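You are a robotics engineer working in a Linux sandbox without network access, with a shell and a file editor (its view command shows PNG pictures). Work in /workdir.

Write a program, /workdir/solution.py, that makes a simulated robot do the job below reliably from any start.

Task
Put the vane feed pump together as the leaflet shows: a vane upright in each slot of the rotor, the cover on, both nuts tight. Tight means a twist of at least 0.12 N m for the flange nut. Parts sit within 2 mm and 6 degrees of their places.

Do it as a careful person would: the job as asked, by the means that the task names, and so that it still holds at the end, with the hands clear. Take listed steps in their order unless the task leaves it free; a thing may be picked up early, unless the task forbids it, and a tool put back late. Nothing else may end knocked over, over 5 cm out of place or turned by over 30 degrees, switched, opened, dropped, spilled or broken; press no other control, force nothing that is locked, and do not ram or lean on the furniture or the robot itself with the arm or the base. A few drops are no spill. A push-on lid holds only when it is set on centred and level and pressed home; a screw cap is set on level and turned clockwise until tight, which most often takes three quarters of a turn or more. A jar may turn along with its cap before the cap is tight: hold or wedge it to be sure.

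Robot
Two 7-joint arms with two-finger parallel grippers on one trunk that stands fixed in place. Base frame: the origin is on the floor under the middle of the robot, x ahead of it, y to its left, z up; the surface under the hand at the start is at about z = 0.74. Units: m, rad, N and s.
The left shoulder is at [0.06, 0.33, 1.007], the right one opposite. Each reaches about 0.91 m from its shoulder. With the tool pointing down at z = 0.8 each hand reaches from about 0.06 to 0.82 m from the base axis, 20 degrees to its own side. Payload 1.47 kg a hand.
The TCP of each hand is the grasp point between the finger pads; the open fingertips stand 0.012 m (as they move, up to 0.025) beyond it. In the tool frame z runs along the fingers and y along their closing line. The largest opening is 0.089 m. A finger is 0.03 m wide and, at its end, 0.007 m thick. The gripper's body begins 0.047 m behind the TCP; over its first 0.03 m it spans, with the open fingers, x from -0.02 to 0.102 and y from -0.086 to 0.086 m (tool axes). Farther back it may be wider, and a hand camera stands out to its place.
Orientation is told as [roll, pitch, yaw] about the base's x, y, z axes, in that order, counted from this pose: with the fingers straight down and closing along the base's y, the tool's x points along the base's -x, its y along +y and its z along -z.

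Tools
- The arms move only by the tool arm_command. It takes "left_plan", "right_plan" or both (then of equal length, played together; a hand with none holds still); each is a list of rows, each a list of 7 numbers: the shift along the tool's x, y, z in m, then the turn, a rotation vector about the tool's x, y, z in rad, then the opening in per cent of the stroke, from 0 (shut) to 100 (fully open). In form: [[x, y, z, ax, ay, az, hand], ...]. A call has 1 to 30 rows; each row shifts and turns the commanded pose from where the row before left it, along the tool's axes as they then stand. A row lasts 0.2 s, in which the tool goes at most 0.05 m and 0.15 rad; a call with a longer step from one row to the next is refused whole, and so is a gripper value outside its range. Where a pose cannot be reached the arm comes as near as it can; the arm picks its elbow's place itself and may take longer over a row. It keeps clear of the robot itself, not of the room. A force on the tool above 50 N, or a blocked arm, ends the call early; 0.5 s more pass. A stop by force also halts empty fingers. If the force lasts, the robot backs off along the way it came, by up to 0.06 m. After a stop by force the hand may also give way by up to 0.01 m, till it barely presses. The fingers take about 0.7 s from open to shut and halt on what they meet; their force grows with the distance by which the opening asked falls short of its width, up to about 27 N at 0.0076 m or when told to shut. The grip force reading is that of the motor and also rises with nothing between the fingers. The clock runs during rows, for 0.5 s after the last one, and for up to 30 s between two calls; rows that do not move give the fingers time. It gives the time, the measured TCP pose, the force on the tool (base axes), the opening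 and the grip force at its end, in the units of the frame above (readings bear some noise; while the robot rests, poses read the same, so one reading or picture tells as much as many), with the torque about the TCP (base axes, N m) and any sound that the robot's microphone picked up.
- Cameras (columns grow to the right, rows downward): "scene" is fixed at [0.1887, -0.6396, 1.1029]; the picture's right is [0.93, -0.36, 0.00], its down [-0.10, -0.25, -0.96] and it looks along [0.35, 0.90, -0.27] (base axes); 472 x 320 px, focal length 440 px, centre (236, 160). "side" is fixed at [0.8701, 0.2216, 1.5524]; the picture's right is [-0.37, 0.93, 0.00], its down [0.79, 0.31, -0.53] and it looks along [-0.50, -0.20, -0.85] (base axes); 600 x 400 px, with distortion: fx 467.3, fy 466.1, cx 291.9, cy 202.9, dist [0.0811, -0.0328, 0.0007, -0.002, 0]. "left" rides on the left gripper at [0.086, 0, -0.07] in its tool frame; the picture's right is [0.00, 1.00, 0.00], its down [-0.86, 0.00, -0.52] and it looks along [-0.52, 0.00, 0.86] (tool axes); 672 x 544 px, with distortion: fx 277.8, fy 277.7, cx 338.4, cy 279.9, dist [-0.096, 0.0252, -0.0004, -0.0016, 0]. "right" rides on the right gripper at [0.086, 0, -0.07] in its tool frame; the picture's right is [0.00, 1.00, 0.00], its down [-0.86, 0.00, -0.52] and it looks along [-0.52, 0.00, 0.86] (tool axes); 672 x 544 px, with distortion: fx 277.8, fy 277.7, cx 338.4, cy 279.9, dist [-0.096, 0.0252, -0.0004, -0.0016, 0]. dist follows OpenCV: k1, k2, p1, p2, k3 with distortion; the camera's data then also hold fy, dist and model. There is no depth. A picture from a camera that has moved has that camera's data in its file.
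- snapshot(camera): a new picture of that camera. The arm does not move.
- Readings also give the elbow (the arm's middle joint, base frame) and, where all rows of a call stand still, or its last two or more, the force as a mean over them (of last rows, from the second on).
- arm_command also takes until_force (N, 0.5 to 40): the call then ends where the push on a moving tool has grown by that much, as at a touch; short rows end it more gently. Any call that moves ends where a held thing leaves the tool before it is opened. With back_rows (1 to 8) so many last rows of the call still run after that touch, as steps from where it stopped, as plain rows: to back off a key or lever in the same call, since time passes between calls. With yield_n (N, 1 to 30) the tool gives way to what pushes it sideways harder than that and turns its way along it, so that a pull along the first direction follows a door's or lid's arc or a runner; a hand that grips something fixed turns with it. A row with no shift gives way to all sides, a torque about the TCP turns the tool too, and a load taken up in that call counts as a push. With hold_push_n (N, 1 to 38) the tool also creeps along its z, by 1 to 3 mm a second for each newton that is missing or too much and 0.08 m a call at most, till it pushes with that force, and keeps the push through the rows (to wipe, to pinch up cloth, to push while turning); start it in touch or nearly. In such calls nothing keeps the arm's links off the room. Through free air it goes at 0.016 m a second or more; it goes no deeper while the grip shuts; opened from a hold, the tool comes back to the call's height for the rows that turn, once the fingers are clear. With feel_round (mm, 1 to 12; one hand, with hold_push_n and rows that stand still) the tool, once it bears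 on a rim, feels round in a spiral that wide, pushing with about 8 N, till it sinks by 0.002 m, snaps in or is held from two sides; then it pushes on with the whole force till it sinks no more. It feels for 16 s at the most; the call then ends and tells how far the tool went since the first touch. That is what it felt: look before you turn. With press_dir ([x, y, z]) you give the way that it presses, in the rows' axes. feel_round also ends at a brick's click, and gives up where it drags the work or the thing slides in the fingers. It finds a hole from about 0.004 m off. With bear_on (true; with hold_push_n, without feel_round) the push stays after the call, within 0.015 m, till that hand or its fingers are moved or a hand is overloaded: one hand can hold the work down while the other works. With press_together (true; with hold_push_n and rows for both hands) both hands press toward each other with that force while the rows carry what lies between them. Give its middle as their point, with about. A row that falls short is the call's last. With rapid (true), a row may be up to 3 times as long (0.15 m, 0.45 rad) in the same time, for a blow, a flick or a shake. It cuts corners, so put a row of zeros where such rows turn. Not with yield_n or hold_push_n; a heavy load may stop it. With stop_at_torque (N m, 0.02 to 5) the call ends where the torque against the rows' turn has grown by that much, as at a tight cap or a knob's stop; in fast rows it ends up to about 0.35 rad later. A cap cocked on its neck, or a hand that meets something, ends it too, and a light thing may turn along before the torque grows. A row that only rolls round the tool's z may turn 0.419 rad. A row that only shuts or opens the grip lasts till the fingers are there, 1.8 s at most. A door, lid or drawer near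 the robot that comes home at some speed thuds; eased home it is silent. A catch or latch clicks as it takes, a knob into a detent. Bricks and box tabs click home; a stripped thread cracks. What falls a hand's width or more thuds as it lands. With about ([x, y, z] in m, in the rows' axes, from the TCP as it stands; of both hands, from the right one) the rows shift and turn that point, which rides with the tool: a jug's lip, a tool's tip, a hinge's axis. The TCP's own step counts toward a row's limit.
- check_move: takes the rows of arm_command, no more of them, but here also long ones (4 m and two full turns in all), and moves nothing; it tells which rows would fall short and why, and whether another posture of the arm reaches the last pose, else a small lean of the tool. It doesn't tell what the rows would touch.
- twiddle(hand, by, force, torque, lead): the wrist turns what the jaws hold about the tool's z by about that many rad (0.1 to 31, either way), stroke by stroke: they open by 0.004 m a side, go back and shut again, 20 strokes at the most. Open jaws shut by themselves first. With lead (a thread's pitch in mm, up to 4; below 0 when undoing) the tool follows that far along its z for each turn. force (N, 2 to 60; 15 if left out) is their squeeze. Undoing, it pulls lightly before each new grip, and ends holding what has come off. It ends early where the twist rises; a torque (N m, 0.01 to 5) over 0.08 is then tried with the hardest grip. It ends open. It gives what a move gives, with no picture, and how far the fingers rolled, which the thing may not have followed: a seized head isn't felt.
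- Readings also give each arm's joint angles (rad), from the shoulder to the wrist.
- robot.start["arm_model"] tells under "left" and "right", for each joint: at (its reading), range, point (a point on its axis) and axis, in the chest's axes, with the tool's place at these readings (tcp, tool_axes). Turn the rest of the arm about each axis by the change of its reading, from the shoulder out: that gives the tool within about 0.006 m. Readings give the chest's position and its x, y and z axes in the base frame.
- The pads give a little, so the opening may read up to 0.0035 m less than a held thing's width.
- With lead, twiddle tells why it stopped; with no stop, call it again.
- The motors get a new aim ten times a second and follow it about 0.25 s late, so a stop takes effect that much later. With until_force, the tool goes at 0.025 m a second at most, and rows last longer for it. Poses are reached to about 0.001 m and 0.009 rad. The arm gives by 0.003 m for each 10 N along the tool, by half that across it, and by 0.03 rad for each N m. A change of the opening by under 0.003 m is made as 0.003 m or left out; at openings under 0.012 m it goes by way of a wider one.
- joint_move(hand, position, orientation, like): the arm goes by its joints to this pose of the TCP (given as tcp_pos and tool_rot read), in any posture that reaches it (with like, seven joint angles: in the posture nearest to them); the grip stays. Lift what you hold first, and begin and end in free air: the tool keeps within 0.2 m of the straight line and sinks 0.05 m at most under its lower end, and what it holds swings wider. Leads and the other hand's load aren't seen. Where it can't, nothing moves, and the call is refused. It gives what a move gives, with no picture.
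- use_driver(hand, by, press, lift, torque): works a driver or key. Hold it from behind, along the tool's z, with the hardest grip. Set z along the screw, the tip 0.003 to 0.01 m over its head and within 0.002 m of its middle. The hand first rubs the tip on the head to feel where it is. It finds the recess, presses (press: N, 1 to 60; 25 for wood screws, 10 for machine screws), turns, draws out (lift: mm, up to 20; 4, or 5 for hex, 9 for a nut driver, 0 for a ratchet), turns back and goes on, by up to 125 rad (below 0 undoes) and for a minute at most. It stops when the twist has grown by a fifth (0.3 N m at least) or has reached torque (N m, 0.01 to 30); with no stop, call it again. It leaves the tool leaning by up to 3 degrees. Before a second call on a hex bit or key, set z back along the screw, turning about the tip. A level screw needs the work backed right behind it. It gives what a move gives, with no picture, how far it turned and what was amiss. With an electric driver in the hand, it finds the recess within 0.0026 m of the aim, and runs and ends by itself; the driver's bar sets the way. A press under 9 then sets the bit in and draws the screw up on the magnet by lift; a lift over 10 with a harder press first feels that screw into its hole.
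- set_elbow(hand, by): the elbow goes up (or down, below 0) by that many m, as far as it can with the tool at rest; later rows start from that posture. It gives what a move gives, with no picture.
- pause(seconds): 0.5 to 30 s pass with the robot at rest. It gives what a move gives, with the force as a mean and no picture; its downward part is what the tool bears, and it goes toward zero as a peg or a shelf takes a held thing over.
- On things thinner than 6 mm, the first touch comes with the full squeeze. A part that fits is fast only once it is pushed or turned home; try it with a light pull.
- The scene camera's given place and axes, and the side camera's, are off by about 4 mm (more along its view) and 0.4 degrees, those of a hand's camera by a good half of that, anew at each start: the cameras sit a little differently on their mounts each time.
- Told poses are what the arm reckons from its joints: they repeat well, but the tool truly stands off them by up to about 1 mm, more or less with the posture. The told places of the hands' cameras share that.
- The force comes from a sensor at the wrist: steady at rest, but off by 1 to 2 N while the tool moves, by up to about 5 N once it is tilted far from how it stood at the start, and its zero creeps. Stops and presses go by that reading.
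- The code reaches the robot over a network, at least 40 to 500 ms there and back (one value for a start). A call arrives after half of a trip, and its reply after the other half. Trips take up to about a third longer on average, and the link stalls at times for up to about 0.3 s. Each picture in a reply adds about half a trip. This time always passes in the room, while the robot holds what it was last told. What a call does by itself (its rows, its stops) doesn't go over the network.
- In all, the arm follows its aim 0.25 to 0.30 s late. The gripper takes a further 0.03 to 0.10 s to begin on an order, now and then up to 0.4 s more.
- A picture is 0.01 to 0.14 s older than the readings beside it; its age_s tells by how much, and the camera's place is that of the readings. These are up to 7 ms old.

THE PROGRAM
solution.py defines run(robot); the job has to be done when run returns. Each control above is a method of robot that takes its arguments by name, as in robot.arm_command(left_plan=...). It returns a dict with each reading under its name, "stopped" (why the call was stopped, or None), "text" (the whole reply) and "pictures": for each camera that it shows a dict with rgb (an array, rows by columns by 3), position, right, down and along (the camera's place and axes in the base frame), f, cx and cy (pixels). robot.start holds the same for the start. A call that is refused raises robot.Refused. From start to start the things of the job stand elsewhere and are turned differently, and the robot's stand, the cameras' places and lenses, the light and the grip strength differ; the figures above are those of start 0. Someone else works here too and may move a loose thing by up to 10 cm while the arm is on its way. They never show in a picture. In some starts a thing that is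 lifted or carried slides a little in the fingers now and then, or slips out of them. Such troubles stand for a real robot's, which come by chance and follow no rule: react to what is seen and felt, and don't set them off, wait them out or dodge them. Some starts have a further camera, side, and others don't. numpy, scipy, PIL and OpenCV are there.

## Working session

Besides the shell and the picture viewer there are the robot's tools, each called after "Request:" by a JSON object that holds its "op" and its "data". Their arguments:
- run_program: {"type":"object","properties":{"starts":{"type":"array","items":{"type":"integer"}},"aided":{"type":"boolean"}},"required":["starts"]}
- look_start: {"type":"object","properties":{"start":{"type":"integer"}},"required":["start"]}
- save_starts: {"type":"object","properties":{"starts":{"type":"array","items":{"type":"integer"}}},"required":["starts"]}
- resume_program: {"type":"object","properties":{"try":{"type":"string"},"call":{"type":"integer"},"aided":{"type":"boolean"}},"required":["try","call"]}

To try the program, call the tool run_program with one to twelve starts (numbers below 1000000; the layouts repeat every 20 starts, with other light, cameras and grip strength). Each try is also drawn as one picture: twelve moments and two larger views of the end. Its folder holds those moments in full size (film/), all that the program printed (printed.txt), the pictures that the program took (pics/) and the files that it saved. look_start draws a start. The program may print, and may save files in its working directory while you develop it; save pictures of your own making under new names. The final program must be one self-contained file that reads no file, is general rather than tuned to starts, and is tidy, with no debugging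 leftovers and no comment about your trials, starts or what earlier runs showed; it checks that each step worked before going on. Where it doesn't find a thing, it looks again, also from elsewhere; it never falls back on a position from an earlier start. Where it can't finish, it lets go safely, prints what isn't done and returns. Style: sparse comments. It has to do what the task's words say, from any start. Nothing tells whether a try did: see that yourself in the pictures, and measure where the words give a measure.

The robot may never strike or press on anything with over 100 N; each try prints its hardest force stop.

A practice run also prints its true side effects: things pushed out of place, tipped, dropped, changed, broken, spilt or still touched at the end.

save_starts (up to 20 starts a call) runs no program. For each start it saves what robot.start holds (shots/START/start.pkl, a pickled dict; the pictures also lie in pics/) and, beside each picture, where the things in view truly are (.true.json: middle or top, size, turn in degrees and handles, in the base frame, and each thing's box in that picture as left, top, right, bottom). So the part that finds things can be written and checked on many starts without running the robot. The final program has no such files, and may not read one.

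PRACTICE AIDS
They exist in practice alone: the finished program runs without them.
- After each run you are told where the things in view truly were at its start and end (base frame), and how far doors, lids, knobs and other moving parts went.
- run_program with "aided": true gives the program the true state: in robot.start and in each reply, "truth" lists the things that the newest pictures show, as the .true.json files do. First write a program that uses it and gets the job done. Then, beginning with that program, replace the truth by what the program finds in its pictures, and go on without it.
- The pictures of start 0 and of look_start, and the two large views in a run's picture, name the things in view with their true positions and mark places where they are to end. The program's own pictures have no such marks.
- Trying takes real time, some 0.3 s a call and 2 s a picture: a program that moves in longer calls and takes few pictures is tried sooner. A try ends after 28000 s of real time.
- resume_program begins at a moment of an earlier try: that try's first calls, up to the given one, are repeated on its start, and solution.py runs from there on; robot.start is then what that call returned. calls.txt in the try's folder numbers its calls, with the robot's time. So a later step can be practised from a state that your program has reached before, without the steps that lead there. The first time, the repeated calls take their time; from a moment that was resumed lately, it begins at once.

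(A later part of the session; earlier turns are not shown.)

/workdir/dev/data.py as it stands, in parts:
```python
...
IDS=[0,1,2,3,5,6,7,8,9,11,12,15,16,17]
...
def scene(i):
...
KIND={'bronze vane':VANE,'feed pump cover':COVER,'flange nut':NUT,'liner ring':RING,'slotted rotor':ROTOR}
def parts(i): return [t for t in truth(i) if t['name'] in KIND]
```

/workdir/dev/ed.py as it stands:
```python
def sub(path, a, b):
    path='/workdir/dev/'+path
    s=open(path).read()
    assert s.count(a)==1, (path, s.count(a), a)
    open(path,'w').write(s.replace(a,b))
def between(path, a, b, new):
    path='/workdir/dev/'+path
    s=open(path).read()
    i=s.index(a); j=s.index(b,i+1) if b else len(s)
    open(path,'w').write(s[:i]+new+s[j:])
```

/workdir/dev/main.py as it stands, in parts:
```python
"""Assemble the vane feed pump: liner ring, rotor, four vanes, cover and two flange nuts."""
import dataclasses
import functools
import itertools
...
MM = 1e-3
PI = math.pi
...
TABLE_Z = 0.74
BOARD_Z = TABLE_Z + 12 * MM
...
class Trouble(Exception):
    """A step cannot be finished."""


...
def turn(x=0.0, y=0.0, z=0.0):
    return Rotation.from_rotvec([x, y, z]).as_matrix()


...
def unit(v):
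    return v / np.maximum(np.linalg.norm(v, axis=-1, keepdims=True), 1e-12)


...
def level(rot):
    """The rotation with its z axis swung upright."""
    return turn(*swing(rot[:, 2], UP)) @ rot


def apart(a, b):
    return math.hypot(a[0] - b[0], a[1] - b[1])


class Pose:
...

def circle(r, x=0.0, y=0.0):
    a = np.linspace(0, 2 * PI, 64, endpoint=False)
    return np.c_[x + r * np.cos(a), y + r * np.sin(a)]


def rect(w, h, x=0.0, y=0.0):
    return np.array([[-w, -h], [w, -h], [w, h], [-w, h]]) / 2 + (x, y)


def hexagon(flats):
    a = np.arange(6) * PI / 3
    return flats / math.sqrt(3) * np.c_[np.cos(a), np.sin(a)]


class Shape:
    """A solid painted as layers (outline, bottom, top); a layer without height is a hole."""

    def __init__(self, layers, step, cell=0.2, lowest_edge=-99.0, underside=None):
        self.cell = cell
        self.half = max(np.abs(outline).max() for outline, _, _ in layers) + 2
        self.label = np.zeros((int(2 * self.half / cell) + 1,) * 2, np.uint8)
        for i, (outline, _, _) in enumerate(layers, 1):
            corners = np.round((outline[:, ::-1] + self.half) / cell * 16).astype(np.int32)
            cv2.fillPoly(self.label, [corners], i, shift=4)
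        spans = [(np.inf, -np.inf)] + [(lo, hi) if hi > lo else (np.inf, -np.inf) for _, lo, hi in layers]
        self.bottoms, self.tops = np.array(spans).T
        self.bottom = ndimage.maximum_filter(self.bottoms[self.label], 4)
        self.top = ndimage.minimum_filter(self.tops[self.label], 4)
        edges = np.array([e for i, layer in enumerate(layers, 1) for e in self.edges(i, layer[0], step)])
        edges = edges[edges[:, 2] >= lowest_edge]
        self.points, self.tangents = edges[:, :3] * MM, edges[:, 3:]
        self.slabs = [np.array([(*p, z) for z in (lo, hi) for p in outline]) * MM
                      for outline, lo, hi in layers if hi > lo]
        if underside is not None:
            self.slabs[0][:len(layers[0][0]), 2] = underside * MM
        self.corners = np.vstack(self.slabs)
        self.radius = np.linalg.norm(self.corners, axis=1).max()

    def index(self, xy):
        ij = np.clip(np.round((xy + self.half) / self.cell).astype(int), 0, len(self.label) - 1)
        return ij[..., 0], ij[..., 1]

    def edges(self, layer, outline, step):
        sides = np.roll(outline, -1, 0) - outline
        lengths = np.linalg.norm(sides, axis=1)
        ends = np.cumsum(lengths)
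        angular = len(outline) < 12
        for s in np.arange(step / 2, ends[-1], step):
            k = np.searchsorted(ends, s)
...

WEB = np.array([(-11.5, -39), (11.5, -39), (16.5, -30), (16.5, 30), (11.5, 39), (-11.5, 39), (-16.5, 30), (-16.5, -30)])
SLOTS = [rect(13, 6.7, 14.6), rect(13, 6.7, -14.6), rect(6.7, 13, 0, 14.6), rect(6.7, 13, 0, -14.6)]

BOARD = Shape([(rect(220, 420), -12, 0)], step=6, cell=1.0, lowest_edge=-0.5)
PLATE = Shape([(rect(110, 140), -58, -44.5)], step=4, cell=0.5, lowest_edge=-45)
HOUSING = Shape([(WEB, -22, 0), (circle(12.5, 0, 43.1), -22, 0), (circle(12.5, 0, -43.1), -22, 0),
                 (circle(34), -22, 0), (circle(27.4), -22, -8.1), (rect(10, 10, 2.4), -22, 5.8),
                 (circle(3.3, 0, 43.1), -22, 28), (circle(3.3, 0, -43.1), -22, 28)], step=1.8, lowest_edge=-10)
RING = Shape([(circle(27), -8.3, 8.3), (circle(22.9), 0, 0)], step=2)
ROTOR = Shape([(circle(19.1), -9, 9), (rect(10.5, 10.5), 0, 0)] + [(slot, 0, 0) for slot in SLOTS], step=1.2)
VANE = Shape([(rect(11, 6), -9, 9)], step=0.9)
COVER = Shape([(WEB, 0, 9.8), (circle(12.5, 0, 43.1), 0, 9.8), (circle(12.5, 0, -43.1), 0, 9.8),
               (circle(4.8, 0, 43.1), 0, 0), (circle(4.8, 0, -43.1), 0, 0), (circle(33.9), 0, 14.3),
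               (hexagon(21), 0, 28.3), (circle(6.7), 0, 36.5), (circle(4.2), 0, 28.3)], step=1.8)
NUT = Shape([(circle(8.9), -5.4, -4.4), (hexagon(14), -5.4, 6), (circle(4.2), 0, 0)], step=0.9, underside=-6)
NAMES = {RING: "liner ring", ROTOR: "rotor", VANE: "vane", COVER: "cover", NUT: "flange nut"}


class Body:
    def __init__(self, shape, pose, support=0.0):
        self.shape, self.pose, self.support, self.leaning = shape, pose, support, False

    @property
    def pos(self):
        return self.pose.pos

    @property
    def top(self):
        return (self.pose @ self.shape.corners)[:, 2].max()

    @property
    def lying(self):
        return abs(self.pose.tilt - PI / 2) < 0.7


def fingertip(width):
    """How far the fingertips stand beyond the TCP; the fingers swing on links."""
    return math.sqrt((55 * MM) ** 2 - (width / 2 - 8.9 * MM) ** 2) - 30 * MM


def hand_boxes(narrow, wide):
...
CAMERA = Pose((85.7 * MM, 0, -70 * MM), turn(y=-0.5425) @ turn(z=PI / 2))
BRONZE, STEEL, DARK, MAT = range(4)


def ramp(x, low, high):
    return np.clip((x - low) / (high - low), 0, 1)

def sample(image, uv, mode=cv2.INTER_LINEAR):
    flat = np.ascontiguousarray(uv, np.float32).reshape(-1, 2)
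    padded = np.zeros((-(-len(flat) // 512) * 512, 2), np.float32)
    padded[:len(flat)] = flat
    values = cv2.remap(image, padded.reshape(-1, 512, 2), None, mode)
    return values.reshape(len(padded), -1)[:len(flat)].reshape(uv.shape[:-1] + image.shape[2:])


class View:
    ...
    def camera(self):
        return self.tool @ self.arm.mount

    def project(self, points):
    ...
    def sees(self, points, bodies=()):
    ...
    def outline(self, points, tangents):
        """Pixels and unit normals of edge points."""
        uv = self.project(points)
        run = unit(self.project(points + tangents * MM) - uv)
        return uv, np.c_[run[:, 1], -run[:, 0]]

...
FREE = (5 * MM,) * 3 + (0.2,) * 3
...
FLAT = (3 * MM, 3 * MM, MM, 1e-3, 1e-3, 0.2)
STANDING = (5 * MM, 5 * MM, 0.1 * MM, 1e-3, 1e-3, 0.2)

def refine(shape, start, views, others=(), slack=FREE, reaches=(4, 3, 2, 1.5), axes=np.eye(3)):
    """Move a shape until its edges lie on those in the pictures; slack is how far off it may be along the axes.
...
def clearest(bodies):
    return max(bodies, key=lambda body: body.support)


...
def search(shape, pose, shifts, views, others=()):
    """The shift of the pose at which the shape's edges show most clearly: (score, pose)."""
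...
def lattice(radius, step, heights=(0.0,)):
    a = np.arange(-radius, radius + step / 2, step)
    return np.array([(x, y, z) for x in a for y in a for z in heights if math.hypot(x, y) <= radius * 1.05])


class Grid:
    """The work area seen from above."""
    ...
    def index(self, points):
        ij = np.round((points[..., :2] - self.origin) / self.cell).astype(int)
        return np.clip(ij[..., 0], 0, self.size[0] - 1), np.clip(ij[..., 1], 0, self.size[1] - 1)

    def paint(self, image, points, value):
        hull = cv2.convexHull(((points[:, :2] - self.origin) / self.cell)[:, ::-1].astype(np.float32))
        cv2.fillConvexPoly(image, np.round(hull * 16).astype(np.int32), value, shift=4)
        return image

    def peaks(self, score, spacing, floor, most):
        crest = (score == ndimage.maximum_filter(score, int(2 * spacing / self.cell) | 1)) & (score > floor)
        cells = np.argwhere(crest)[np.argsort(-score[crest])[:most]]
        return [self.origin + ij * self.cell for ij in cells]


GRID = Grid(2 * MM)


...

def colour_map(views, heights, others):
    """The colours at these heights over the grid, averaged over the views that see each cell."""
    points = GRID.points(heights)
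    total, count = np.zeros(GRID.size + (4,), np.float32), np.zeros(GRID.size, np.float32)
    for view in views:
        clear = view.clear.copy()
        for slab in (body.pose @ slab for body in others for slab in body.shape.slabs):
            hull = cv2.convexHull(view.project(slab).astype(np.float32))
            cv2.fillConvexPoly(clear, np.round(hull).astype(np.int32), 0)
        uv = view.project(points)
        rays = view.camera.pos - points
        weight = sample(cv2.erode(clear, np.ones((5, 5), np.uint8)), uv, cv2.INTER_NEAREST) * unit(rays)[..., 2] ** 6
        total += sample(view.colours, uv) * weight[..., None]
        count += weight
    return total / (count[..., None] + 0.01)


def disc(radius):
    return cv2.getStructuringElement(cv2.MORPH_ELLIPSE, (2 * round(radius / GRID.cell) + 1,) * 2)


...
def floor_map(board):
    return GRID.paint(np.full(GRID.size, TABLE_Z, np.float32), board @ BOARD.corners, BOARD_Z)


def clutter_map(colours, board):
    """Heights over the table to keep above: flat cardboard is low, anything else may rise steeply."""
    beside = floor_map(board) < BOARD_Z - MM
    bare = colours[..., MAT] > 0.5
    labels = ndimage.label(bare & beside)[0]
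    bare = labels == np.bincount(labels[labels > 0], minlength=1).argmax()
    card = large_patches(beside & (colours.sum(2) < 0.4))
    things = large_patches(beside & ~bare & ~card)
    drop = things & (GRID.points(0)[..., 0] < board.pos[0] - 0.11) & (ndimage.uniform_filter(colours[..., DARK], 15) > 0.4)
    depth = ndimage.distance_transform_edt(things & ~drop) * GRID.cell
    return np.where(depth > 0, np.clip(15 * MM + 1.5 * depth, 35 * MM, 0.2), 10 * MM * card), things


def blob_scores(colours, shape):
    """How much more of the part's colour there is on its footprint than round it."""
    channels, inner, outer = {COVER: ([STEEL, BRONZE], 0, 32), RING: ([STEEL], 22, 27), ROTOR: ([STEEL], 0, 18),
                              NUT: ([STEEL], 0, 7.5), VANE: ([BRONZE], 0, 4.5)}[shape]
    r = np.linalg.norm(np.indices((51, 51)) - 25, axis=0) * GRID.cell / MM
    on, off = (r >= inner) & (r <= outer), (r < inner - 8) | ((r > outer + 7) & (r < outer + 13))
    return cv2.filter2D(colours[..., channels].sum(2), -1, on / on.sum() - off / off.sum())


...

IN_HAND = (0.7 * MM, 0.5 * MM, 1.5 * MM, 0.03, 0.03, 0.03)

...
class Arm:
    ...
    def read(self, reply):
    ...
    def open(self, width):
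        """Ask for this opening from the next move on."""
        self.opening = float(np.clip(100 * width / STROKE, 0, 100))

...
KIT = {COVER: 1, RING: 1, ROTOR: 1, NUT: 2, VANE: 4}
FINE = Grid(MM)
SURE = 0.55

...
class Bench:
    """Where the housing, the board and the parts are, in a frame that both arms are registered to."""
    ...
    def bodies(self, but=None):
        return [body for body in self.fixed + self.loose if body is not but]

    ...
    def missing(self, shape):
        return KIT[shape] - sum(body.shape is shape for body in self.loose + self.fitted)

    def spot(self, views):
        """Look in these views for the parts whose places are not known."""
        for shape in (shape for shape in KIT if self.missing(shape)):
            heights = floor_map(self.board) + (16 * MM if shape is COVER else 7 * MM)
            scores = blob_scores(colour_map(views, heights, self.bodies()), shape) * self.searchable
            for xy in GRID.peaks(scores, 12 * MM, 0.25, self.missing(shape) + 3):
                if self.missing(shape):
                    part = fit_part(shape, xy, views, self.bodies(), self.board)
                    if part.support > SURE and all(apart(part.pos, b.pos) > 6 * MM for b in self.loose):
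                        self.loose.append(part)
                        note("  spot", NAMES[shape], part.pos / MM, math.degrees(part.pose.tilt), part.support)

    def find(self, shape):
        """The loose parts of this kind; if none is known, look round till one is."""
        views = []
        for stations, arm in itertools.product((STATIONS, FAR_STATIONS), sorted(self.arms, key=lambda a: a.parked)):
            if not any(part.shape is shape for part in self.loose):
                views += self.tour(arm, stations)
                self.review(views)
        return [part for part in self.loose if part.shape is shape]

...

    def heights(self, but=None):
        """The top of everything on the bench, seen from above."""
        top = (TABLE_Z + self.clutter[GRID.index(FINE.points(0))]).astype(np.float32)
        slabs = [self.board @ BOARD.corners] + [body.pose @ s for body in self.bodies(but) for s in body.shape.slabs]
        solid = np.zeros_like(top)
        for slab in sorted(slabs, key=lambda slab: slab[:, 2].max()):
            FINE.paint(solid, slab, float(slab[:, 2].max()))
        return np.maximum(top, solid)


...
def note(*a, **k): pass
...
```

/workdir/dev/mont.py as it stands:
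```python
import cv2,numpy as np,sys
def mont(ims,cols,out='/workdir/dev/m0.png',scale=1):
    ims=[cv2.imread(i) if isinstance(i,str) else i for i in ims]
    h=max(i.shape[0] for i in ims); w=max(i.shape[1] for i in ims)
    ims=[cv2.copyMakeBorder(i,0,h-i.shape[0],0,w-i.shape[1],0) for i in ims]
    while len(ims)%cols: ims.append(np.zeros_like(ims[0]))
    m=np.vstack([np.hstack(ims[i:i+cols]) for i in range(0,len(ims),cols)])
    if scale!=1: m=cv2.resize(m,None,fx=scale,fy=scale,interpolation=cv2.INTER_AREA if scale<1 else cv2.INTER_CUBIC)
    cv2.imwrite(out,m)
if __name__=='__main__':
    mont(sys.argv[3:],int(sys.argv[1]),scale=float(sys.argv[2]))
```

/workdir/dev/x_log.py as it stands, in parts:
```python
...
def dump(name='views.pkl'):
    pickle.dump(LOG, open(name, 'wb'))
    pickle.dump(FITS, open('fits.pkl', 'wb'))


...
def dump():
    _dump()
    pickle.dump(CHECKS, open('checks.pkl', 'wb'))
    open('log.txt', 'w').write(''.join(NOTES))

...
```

View /workdir/dev/m0.png

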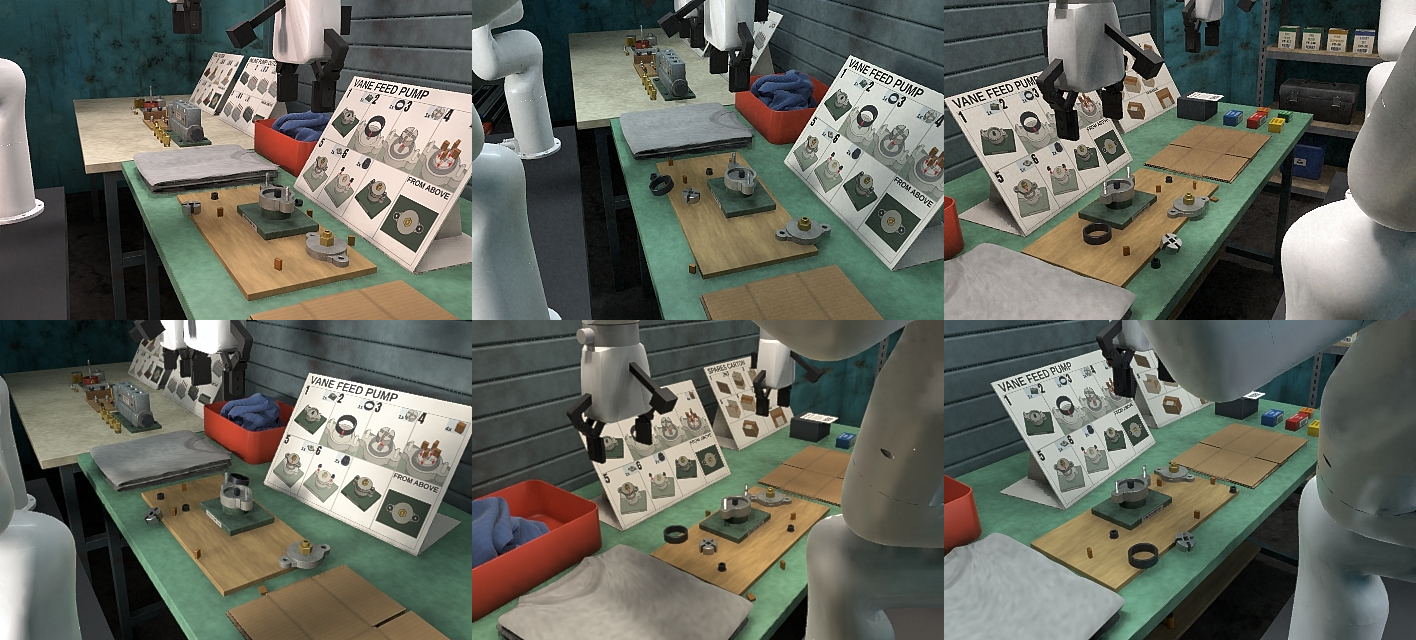

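```bash
cd /workdir/dev; for r in 014_start0 015_start27 015_start29 015_start31 015_start37; do ./lg $r 'check' | sed -n '3,6p' | sed -E 's/.*\[\[([^ ]+) .*/\1/' | tr '\n' ' '; done; echo; cat data.py t_find.py truth.py
```

```text
1. 1. 1. 1. 1. 1. 1. 1. 1. 1. 1. 1. 1. 1. 1. 1. 1. 1. 1. 1. 
from main import *
import pickle,glob,time
from mont import mont
from truth import truth
np.set_printoptions(precision=2,suppress=True,linewidth=200)
class Rb: pass
def load(path,i=None):
    log=pickle.load(open(path,'rb'))
    rb=Rb(); rb.start=pickle.load(open(f'/workdir/shots/{(i or 0)%20}/start.pkl','rb'))
    arms={h:Arm(rb,h) for h in ('left','right')}
    V=[]
    for e in log:
        a=arms[e['hand']]; a.pose=Pose(e['pos'],e['rot']); a.width=e['width']
        pic=dict(e['meta'],rgb=cv2.imdecode(np.frombuffer(e['png'],np.uint8),1))
        v=View(pic,a); v.tag=e['tag']; v.width=e['width']; v.entry=e; V.append(v)
    return arms,V
def survey(i):
    return load([f for f in sorted(glob.glob(f'/workdir/runs/00[67]_start{i}/views.pkl'))][-1],i)
def bgr(v): return np.ascontiguousarray(v.image.astype(np.uint8)[...,::-1])
def crop(v,centre,half=40,zoom=6,bodies=(),gamma=0.7,edges=None):
    c=np.round(v.project(np.asarray(centre))).astype(int)
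    im=cv2.copyMakeBorder(bgr(v),400,400,400,400,0); c=np.clip(c,-300,[970,840])
    im=im[c[1]-half+400:c[1]+half+400,c[0]-half+400:c[0]+half+400]
    im=(255*(cv2.resize(im,None,fx=zoom,fy=zoom,interpolation=cv2.INTER_CUBIC)/255.)**gamma).astype('uint8')
    P=[visible_edges(b.shape,b.pose,v,[o for o in bodies if o is not b])[0] for b in bodies]
    if edges is not None: P.append(edges)
    for pts in P:
        for p in (v.project(pts)-c+half+0.5)*zoom-0.5:
            cv2.circle(im,tuple(np.round(p*16).astype(int)),12,(0,0,255),-1,cv2.LINE_AA,4)
    return im
IDS=[0,1,2,3,5,6,7,8,9,11,12,15,16,17]
def start(i): return pickle.load(open(f'/workdir/shots/{i}/start.pkl','rb'))
_cal=None
def scene(i):
    global _cal
    _cal=_cal or pickle.load(open('/workdir/dev/cal.pkl','rb'))
    arms,V=survey(i)
    for h,a in arms.items(): a.mount,H,B=_cal[i,h]; a.H=Body(HOUSING,H); a.B=Body(BOARD,B); a.wood=wood_colour([v for v in V if v.arm is a and v.tag[:3] in('sur','hou')],B,[a.H,Body(PLATE,H)])
    h=[t for t in truth(i) if t['name']=='feed pump housing']
    W=np.r_[(np.round((a.H.pos[:2]-[.045,.025])/.05)*.05+[.045,.025]),.81]
    for a in arms.values():
        a.bias=W-a.H.pos; a.H.pose=a.H.pose.moved(*a.bias); a.B.pose=a.B.pose.moved(*a.bias)
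    return arms,V
KIND={'bronze vane':VANE,'feed pump cover':COVER,'flange nut':NUT,'liner ring':RING,'slotted rotor':ROTOR}
def parts(i): return [t for t in truth(i) if t['name'] in KIND]
from data import *
import sys
res={}; IM=[]
for i in [int(a) for a in sys.argv[1:]] or IDS:
    arms,V=scene(i); a=arms['left']; t0=time.time()
    vs=[v for v in V if v.tag[:3] in('sur','hou')]
    floor=GRID.paint(np.full(GRID.size,TABLE_Z,np.float32),a.B.pose@BOARD.corners,BOARD_Z)
    others=[a.H,Body(PLATE,a.H.pose)]; T=parts(i); out=[]
    m,c=colour_map(vs,TABLE_Z+0.003,others); cl,things=clutter_map(m,a.B.pose); IM.append(np.dstack([np.clip(cl*3000,0,255),things*90+(floor>.745)*60,m[...,0]*255]).astype('uint8'))
    for shape,n,nm in ((COVER,1,'cover'),(RING,1,'ring'),(ROTOR,1,'rotor'),(NUT,2,'nut'),(VANE,4,'vane')):
        m,c=colour_map(vs,floor+(0.016 if shape is COVER else 0.007),others); sc=blob_scores(m,shape)*~ndimage.binary_dilation(things,iterations=3)*ndimage.binary_dilation(floor>.745,iterations=70)
        pk=GRID.peaks(sc,12*MM,0.2,n+2); found=[]
        for xy in pk:
            b=fit_part(shape,xy,vs,others,a.B.pose)
            t=min((t for t in T if KIND[t['name']] is shape),key=lambda t:apart(t['centre'],xy))
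            s=sc[GRID.index(xy)]
            if apart(t['centre'],xy)<0.015:
                c=b.pose@np.array([0,0,.0183 if shape is COVER else 0]); e=(c-t['centre'])*1000
                tilt=math.degrees(b.pose.tilt)
                per={VANE:180,NUT:60,ROTOR:90,COVER:180,RING:1e-3}[shape]
                yaw=(math.degrees(math.atan2(b.pose.rot[1,0],b.pose.rot[0,0]))-t['yaw']+(90 if shape is COVER else 0)+per/2)%per-per/2
                bad=abs(e).max()>1.5 or abs(tilt-t['tilt'])>4 or (abs(yaw)>4 and shape is not NUT and t['tilt']<45)
                out.append(f"{nm[:2]} {s:.2f}/{b.support:.2f}"+(f" !!{e.round(1)} t{tilt:.0f}/{t['tilt']} y{yaw:.0f}" if bad else f" y{yaw:.0f}" if shape is NUT else '')); found.append(b)
            elif b.support>.33: out.append(f"({nm}? {s:.2f}/{b.support:.2f} {(xy*1000).round()})")
        if len(found)<n: out.append('MISSING '+nm)
        others+=found
    res[i]=[(KN,b.pose) for b in others[2:] for KN,S in KIND.items() if S is b.shape]
    print(i,round(time.time()-t0,1),'; '.join(out),flush=True)
if not sys.argv[1:]: pickle.dump(res,open('found.pkl','wb'))
mont(IM,4,scale=.7)
import pickle,json,glob
NAMES=('bronze vane','feed pump cover','feed pump housing','flange nut','liner ring','slotted rotor','short job board')
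def truth(i):
    seen={}
    for f in glob.glob(f'/workdir/shots/{i}/pics/*.true.json'):
        for t in json.load(open(f))['things']:
            t=dict(t); t.pop('box',None)
            seen[json.dumps(t)]=t
    return [seen[k] for k in sorted(seen)]
if __name__=='__main__':
  for i in range(20):
    T=truth(i)
    h=[t for t in T if t['name']=='feed pump housing']
    print('==',i,h[0]['centre'] if h else None, h[0]['yaw'] if h else None, [t['name'] for t in T if t['name'] not in NAMES and 'carton' not in t['name']])
    for t in T:
        if t['name'] in NAMES[:6] and t['name']!='feed pump housing' and (t['tilt']>0 or i>=11): print('   ',t['name'],t['centre'],t['yaw'],t['tilt'],t['foot_top_z'])
```

```bash
cd /workdir/dev; cp -r src src_v1; python3 - <<'E'
from ed import sub, between
g='src/10_geometry.py'; m='src/20_models.py'; v='src/30_vision.py'; f='src/35_find.py'
sub(g,'import dataclasses\n','import collections\nimport dataclasses\n')
sub(g,'''    """A step cannot be finished."""
''','''    """The job cannot be finished."""


class Slip(Exception):
    """The part has left the fingers."""
''')
sub(m,'''def circle(r,''','''BRONZE, STEEL, DARK, MAT = range(4)
Layer = collections.namedtuple("Layer", "outline bottom top colour", defaults=(0, 0, STEEL))


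def circle(r,''')
between(m,'class Shape:','    def index(self, xy):','''class Shape:
    """A solid painted in layers, each over those before it; a layer without height is a hole."""

    def __init__(self, layers, step, cell=0.2, lowest_edge=-99.0, underside=None):
        layers = [Layer(*layer) for layer in layers]
        solid = [layer for layer in layers if layer.top > layer.bottom]
        self.cell = cell
        self.half = max(np.abs(layer.outline).max() for layer in layers) + 2
        self.label = np.zeros((int(2 * self.half / cell) + 1,) * 2, np.uint8)
        for i, layer in enumerate(layers, 1):
            corners = np.round((layer.outline[:, ::-1] + self.half) / cell * 16).astype(np.int32)
            cv2.fillPoly(self.label, [corners], i, shift=4)
        spans = [(np.inf, -np.inf)] + [(lo, hi) if hi > lo else (np.inf, -np.inf) for _, lo, hi, _ in layers]
        self.bottoms, self.tops = np.array(spans).T
        self.bottom = ndimage.maximum_filter(self.bottoms[self.label], 4)
        self.top = ndimage.minimum_filter(self.tops[self.label], 4)
        edges = np.array([e for i, layer in enumerate(layers, 1) for e in self.edges(i, layer.outline, step)])
        edges = edges[edges[:, 2] >= lowest_edge]
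        self.points, self.tangents = edges[:, :3] * MM, edges[:, 3:]
        self.slabs = [np.array([(*p, z) for z in (lo, hi) for p in outline]) * MM for outline, lo, hi, _ in solid]
        self.colours = [layer.colour for layer in solid]
        if underside is not None:
            self.slabs[0][:len(solid[0].outline), 2] = underside * MM
        self.corners = np.vstack(self.slabs)
        self.radius = np.linalg.norm(self.corners, axis=1).max()

''')
between(m,'WEB = np.array','def fingertip','''WEB = np.array([(-11.5, -39), (11.5, -39), (16.5, -30), (16.5, 30),
                (11.5, 39), (-11.5, 39), (-16.5, 30), (-16.5, -30)])
SLOTS = [rect(13, 6.7, 14.6), rect(13, 6.7, -14.6), rect(6.7, 13, 0, 14.6), rect(6.7, 13, 0, -14.6)]

BOARD = Shape([(rect(220, 420), -12, 0)], step=6, cell=1.0, lowest_edge=-0.5)
PLATE = Shape([(rect(110, 140), -58, -44.5, MAT)], step=4, cell=0.5, lowest_edge=-45)
HOUSING = Shape([(WEB, -22, 0), (circle(12.5, 0, 43.1), -22, 0), (circle(12.5, 0, -43.1), -22, 0),
                 (circle(34), -22, 0), (circle(27.4), -22, -8.1), (rect(10, 10, 2.4), -22, 5.8, DARK),
                 (circle(3.3, 0, 43.1), -22, 28), (circle(3.3, 0, -43.1), -22, 28)], step=1.8, lowest_edge=-10)
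RING = Shape([(circle(27), -8.3, 8.3, DARK), (circle(22.9),)], step=2)
ROTOR = Shape([(circle(19.1), -9, 9, DARK), (rect(10.5, 10.5),)] + [(slot,) for slot in SLOTS], step=1.2)
VANE = Shape([(rect(11, 6), -9, 9, BRONZE)], step=0.9)
COVER = Shape([(WEB, 0, 9.8), (circle(12.5, 0, 43.1), 0, 9.8), (circle(12.5, 0, -43.1), 0, 9.8),
               (circle(4.8, 0, 43.1),), (circle(4.8, 0, -43.1),), (circle(33.9), 0, 14.3),
               (hexagon(21), 0, 28.3, BRONZE), (circle(6.7), 0, 36.5, BRONZE), (circle(4.2), 0, 28.3, BRONZE)],
              step=1.8)
NUT = Shape([(circle(8.9), -5.4, -4.4, DARK), (hexagon(14), -5.4, 6, DARK), (circle(4.2),)], step=0.9, underside=-6)
NAMES = {RING: "liner ring", ROTOR: "rotor", VANE: "vane", COVER: "cover", NUT: "flange nut"}


class Body:
    """A shape at a pose; support is the share of its edges that were seen, floor the height that it lies flat on."""

    def __init__(self, shape, pose, support=0.0, floor=None):
        self.shape, self.pose, self.support, self.floor = shape, pose, support, floor

    @property
    def pos(self):
        return self.pose.pos

    @property
    def top(self):
        return (self.pose @ self.shape.corners)[:, 2].max()

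    @property
    def upright(self):
        return self.pose.tilt < 0.8

    @property
    def lying(self):
        return abs(self.pose.tilt - PI / 2) < PI / 2 - 0.8

    @property
    def leaning(self):
        return self.floor is None


def slabs_upward(bodies):
    """The convex pieces of the bodies as (top, corners, colour), the lowest first."""
    slabs = [(body.pose @ slab, colour) for body in bodies for slab, colour in zip(body.shape.slabs, body.shape.colours)]
    return sorted(((float(slab[:, 2].max()), slab, colour) for slab, colour in slabs), key=lambda slab: slab[0])


''')
sub(v,'BRONZE, STEEL, DARK, MAT = range(4)\n','')
sub(v,'''GRID = Grid(2 * MM)
''','''GRID, FINE = Grid(2 * MM), Grid(MM)
''')
sub(v,'''STANDING = (5 * MM''','''LEANING = (4 * MM, 4 * MM, 2 * MM, 0.15, 0.15, 0.2)
STANDING = (5 * MM''')
between(f,'def colour_map','def disc','''def colour_map(views, heights, others, hidden=()):
    """The colours at these heights over the grid, from the views that see each cell; known things of the hidden
    colours are left out."""
    points = GRID.points(heights)
    total, count = np.zeros(GRID.size + (4,), np.float32), np.zeros(GRID.size, np.float32)
    for view in views:
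        veil = np.zeros(view.clear.shape, np.float32)
        for top, slab, colour in slabs_upward(others):
            hull = cv2.convexHull(view.project(slab).astype(np.float32))
            cv2.fillConvexPoly(veil, np.round(hull).astype(np.int32), 9.0 if colour in hidden else top)
        uv = view.project(points)
        seen = sample(cv2.dilate(veil, np.ones((5, 5), np.uint8)), uv, cv2.INTER_NEAREST) < points[..., 2]
        weight = seen * sample(view.clear, uv, cv2.INTER_NEAREST) * unit(view.camera.pos - points)[..., 2] ** 6
        total += sample(view.colours, uv) * weight[..., None]
        count += weight
    return total / (count[..., None] + 0.01)


''')
between(f,'def blob_scores','IN_HAND = ','''# What a part looks like from above, the usual way first: colours, inner and outer radius and height (mm).
METAL = (STEEL, DARK)
LOOKS = {COVER: [((*METAL, BRONZE), 0, 32, 16), ((BRONZE,), 0, 10, 30)],
         RING: [(METAL, 22, 27, 7), ((DARK,), 22, 27, 12), (METAL, 0, 12, 30)],
         ROTOR: [(METAL, 0, 18, 7), (METAL, 0, 10, 22)],
         NUT: [(METAL, 0, 7.5, 7), ((DARK,), 0, 7.5, 7)],
         VANE: [((BRONZE,), 0, 4.5, 7), ((BRONZE,), 0, 4.5, 3)]}


def blob_scores(views, heights, others, look):
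    """How much more of a part's colour there is on its footprint than round it, for each grid cell."""
    colours, inner, outer, height = look
    seen = colour_map(views, heights[FINE.index(GRID.points(0))] + height * MM, others, colours)
    r = np.linalg.norm(np.indices((51, 51)) - 25, axis=0) * GRID.cell / MM
    on, off = (r >= inner) & (r <= outer), (r < inner - 8) | ((r > outer + 7) & (r < outer + 13))
    return cv2.filter2D(seen[..., colours].max(2), -1, on / on.sum() - off / off.sum())


def spins(period, step):
    return [turn(z=a) for a in np.radians(np.arange(0, period, step))]


def attitudes(shape):
    """The ways that a part can rest on a flat top."""
    ways = {RING: [((0, 0), 1, 1), ((PI / 2, 0), 180, 10)],
            ROTOR: [((0, 0), 90, 10), ((PI / 2, 0), 180, 15)],
            VANE: [((0, 0), 180, 15), ((PI / 2, 0), 180, 15), ((0, PI / 2), 180, 15)],
            COVER: [((0, 0), 180, 10)],
            NUT: [((0, 0), 60, 15), ((PI, 0), 60, 15), ((1.74, 0), 360, 20), ((0, 1.64), 360, 20)]}[shape]
    return [spin @ turn(*tilt) for tilt, period, step in ways for spin in spins(period, step)]


def resting(shape, rot, xy, floor):
    return Pose((*xy, floor - (shape.corners @ rot[2]).min()), rot)


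def resting_poses(shape, xy, heights):
    """Poses that lie flat on what is round this place, and poses that lean against something higher."""
    around = lattice(shape.radius + 4 * MM, MM)
    under, bearings = heights[FINE.index(around + (*xy, 0))], unit(around)
    near = np.linalg.norm(around, axis=1) < max(8 * MM, 0.6 * shape.radius)
    levels, counts = np.unique(under[near], return_counts=True)
    flat = [resting(shape, rot, xy, z) for z in levels[np.argsort(-counts)[:3]] for rot in attitudes(shape)]
    rots = [rot for rot in attitudes(shape) if shape.radius < 15 * MM or rot[2, 2] > 0.9]
    levels, counts = np.unique(under, return_counts=True)
    leaning = [resting(shape, spin @ turn(y=-lean) @ spin.T @ rot, xy, z)
               for z in levels[np.argsort(-counts)[:3]] for spin in spins(360, 45)
               if (under[bearings @ spin[:, 0] > 0.9] > z + 2 * MM).any()
               if (under[bearings @ spin[:, 0] < -0.9] < z + 2 * MM).any()
               for lean in (0.2, 0.4, 0.6) for rot in rots]
    return flat, leaning


def best_views(views, point, others, most):
    seeing = [v for v in views if v.sees(point + lattice(8 * MM, 8 * MM), others).mean() > 0.7]
    return sorted(seeing, key=lambda v: np.linalg.norm(v.camera.pos - point))[:most]


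def fit_part(shape, point, views, others, heights):
    """The pose that shows best of those that a part can have at this point."""
    def best_of(poses, slack):
        tried = sorted((search(shape, pose, shifts, views[:3], others) for pose in poses), key=lambda t: -t[0])
        return clearest([Body(shape, Pose())] + [refine(shape, pose, views, others, slack, reaches)
                                                 for _, pose in tried[:6]])

    views = best_views(views, point, others, 4)
    if not views:
        return Body(shape, Pose())
    big = shape.radius > 15 * MM
    shifts, reaches = (lattice(10 * MM, MM), (5, 4, 3, 2, 1.5)) if big else (lattice(5 * MM, MM), (3, 2, 2, 1.5))
    flat, leaning = resting_poses(shape, point[:2], heights)
    body = best_of(flat, STANDING)
    body.floor = (body.pose @ shape.corners)[:, 2].min()
    if body.support < 0.75:
        other = best_of(leaning, FREE if big else LEANING)
        note("    fit", NAMES[shape], point / MM, len(views), body.support, other.support, len(leaning))
        body = other if other.support > body.support + (0.02 if big else 0.1) else body
    body.support -= 0.1 * (len(views) == 1)
    return body


''')
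sub(f,'''    drop = things & (GRID.points(0)[..., 0] < board.pos[0] - 0.11) & (ndimage.uniform_filter(colours[..., DARK], 15) > 0.4)
''','''    ahead = GRID.points(0)[..., 0] < board.pos[0] - 0.11
    drop = things & ahead & (ndimage.uniform_filter(colours[..., DARK], 15) > 0.4)
''')
b='src/50_bench.py'
sub(b,'FINE = Grid(MM)\n','')
between(b,'    def spot(self, views):','    def find(self, shape):','''    def spot(self, views):
        """Look in these views for the parts whose places are not known."""
        for shape, look in ((shape, look) for shape in KIT for look in LOOKS[shape] if self.missing(shape)):
            heights = self.heights()
            scores = blob_scores(views, heights, self.bodies(), look) * self.searchable
            for xy in GRID.peaks(scores, 12 * MM, 0.25, self.missing(shape) + 2):
                if self.missing(shape):
                    point = np.array([*xy, heights[FINE.index(xy)] + 7 * MM])
                    part = fit_part(shape, point, views, self.bodies(), heights)
                    note("    try", NAMES[shape], look[1:], xy / MM, scores[GRID.index(xy)], part.support)
                    if part.support > SURE and all(np.linalg.norm(part.pos - b.pos) > 6 * MM for b in self.bodies()):
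                        self.loose.append(part)
                        note("  spot", NAMES[shape], part.pos / MM, math.degrees(part.pose.tilt), part.support, part.leaning)

''')
s=open(b).read(); s=s[:s.index('    def heights(self, but=None):')]+'''    def heights(self, but=None):
        """The top of everything on the bench, seen from above."""
        solid = np.zeros(FINE.size, np.float32)
        for top, slab, _ in slabs_upward([Body(BOARD, self.board)] + self.bodies(but)):
            FINE.paint(solid, slab, top)
        return np.maximum(solid, TABLE_Z + self.clutter[GRID.index(FINE.points(0))], dtype=np.float32)


'''; open(b,'w').write(s)
E
cat > t_find.py <<'E'
from data import *
import main,sys
N=[]
main.note=lambda *a,**k: N.append(a)
res={}
def bench_views(i):
    arms,V=scene(i); a=arms['left']; vs=[v for v in V if v.tag[:3] in('sur','hou')]
    b=Bench.__new__(Bench); b.arms=[arms['right'],arms['left']]; b.housing=Body(HOUSING,Pose(a.H.pos)); b.board=Pose((*a.B.pos[:2],BOARD_Z),level(a.B.pose.rot)); b.fitted=[]; b.mishaps=[]; b.loose=[]
    b.clutter,things=clutter_map(colour_map(vs,TABLE_Z+3*MM,b.fixed),b.board)
    b.searchable=(ndimage.distance_transform_edt(floor_map(b.board) < BOARD_Z - MM) * GRID.cell < 0.16)&~ndimage.binary_dilation(things, iterations=3)
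    return b,vs
if __name__=='__main__':
  for i in [int(a) for a in sys.argv[1:]] or IDS:
    b,vs=bench_views(i); t0=time.time(); N.clear(); b.spot(vs); T=parts(i); out=[]
    for p in b.loose:
        shape=p.shape; t=min((t for t in T if KIND[t['name']] is shape),key=lambda t:apart(t['centre'],p.pos))
        e=(p.pose@np.array([0,0,.0183 if shape is COVER else 0])-t['centre'])*1000; tilt=math.degrees(p.pose.tilt)
        bad=abs(e).max()>1.5 or abs(tilt-t['tilt'])>4
        out.append(f"{NAMES[shape].split()[-1][:2]} {p.support:.2f}"+('L' if p.leaning else '')+(f" !!{e.round(1)} t{tilt:.0f}/{t['tilt']}" if bad else ''))
    out+=['MISSING '+NAMES[s] for s in KIT if b.missing(s)]
    out+=[f'({n[1][:3]} {n[4]:.2f}/{n[5]:.2f})' for n in N if n[0]=='    try' and n[5]<=SURE]
    out+=[f'[{n[1][:3]} {n[4]:.2f}>{n[5]:.2f} {n[6]}]' for n in N if n[0]=='    fit' and n[6] and n[5]>n[4]]
    res[i]=[(KN,p.pose,p.floor) for p in b.loose for KN,S in KIND.items() if S is p.shape]
    print(i,round(time.time()-t0,1),'; '.join(out),flush=True)
  pickle.dump(res,open(f'found_{list(res)[0]}.pkl','wb'))
E
python3 build.py final; (python3 t_find.py 0 1 2 3 5 6 7 > a.txt 2>&1 & python3 t_find.py 8 9 11 12 15 16 17 > b.txt 2>&1; wait); cat a.txt b.txt
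```

```text
0 5.3 co 0.84; ri 0.80; ro 0.82; nu 0.79; nu 0.80; va 0.85; va 0.85; va 0.76; va 0.87
1 5.4 co 0.83; ri 0.80; ro 0.87; nu 0.65 !![-0.6 -0.7  0. ] t100/95; nu 0.88; va 0.94; va 0.84; va 0.86; va 0.87
2 5.1 co 0.85; ri 0.84; ro 0.84; nu 0.81; nu 0.81; va 0.81; va 0.97; va 0.76; va 0.92
3 5.5 co 0.80; ri 0.83L; ro 0.81; nu 0.86; nu 0.79; va 0.90; va 0.87; va 0.85; va 0.77; [lin 0.37>0.83 15]
5 8.4 co 0.79L; ri 0.81; ro 0.90; nu 0.74; nu 0.76; va 0.81; va 0.84; va 0.76; va 0.82; [cov 0.34>0.79 270]
6 9.4 co 0.80L; ri 0.78; ro 0.84L; nu 0.78; nu 0.79; va 0.76; va 0.84; va 0.82; va 0.84; [cov 0.40>0.80 324]; [rot 0.37>0.84 81]
7 5.7 co 0.83; ri 0.67; ro 0.87L; nu 0.78; nu 0.77; va 0.88; va 0.82; va 0.75; va 0.83; [rot 0.41>0.87 81]
8 9.2 co 0.84L; ri 0.78; ro 0.90; nu 0.80; nu 0.81; va 0.86; va 0.85; va 0.87; va 0.83; [cov 0.41>0.84 378]
9 8.4 co 0.81L; ri 0.78; ro 0.84; nu 0.82; nu 0.84; va 0.83; va 0.79; va 0.75; va 0.85; [cov 0.37>0.81 270]
11 7.1 co 0.84; ri 0.82; ro 0.86; nu 0.70; nu 0.86; va 0.84; va 0.81; va 0.75; va 0.77
12 13.8 co 0.77; ri 0.80L; ro 0.81L; nu 0.77; nu 0.84; va 0.89; va 0.83; va 0.81; va 0.86; (cov 0.60/0.21); (cov 0.44/0.28); [cov 0.17>0.21 270]; [cov 0.23>0.28 270]; [lin 0.26>0.80 9]; [rot 0.41>0.81 81]
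15 5.4 co 0.85; ri 0.82; ro 0.91; nu 0.80; nu 0.78; va 0.86; va 0.76; va 0.79; va 0.90
16 5.2 co 0.80; ri 0.81; ro 0.79; nu 0.76; nu 0.75; va 0.80; va 0.87; va 0.89; va 0.79
17 5.3 co 0.84; ri 0.75; ro 0.85; nu 0.71; nu 0.71; va 0.81; va 0.84; va 0.85; va 0.92
```

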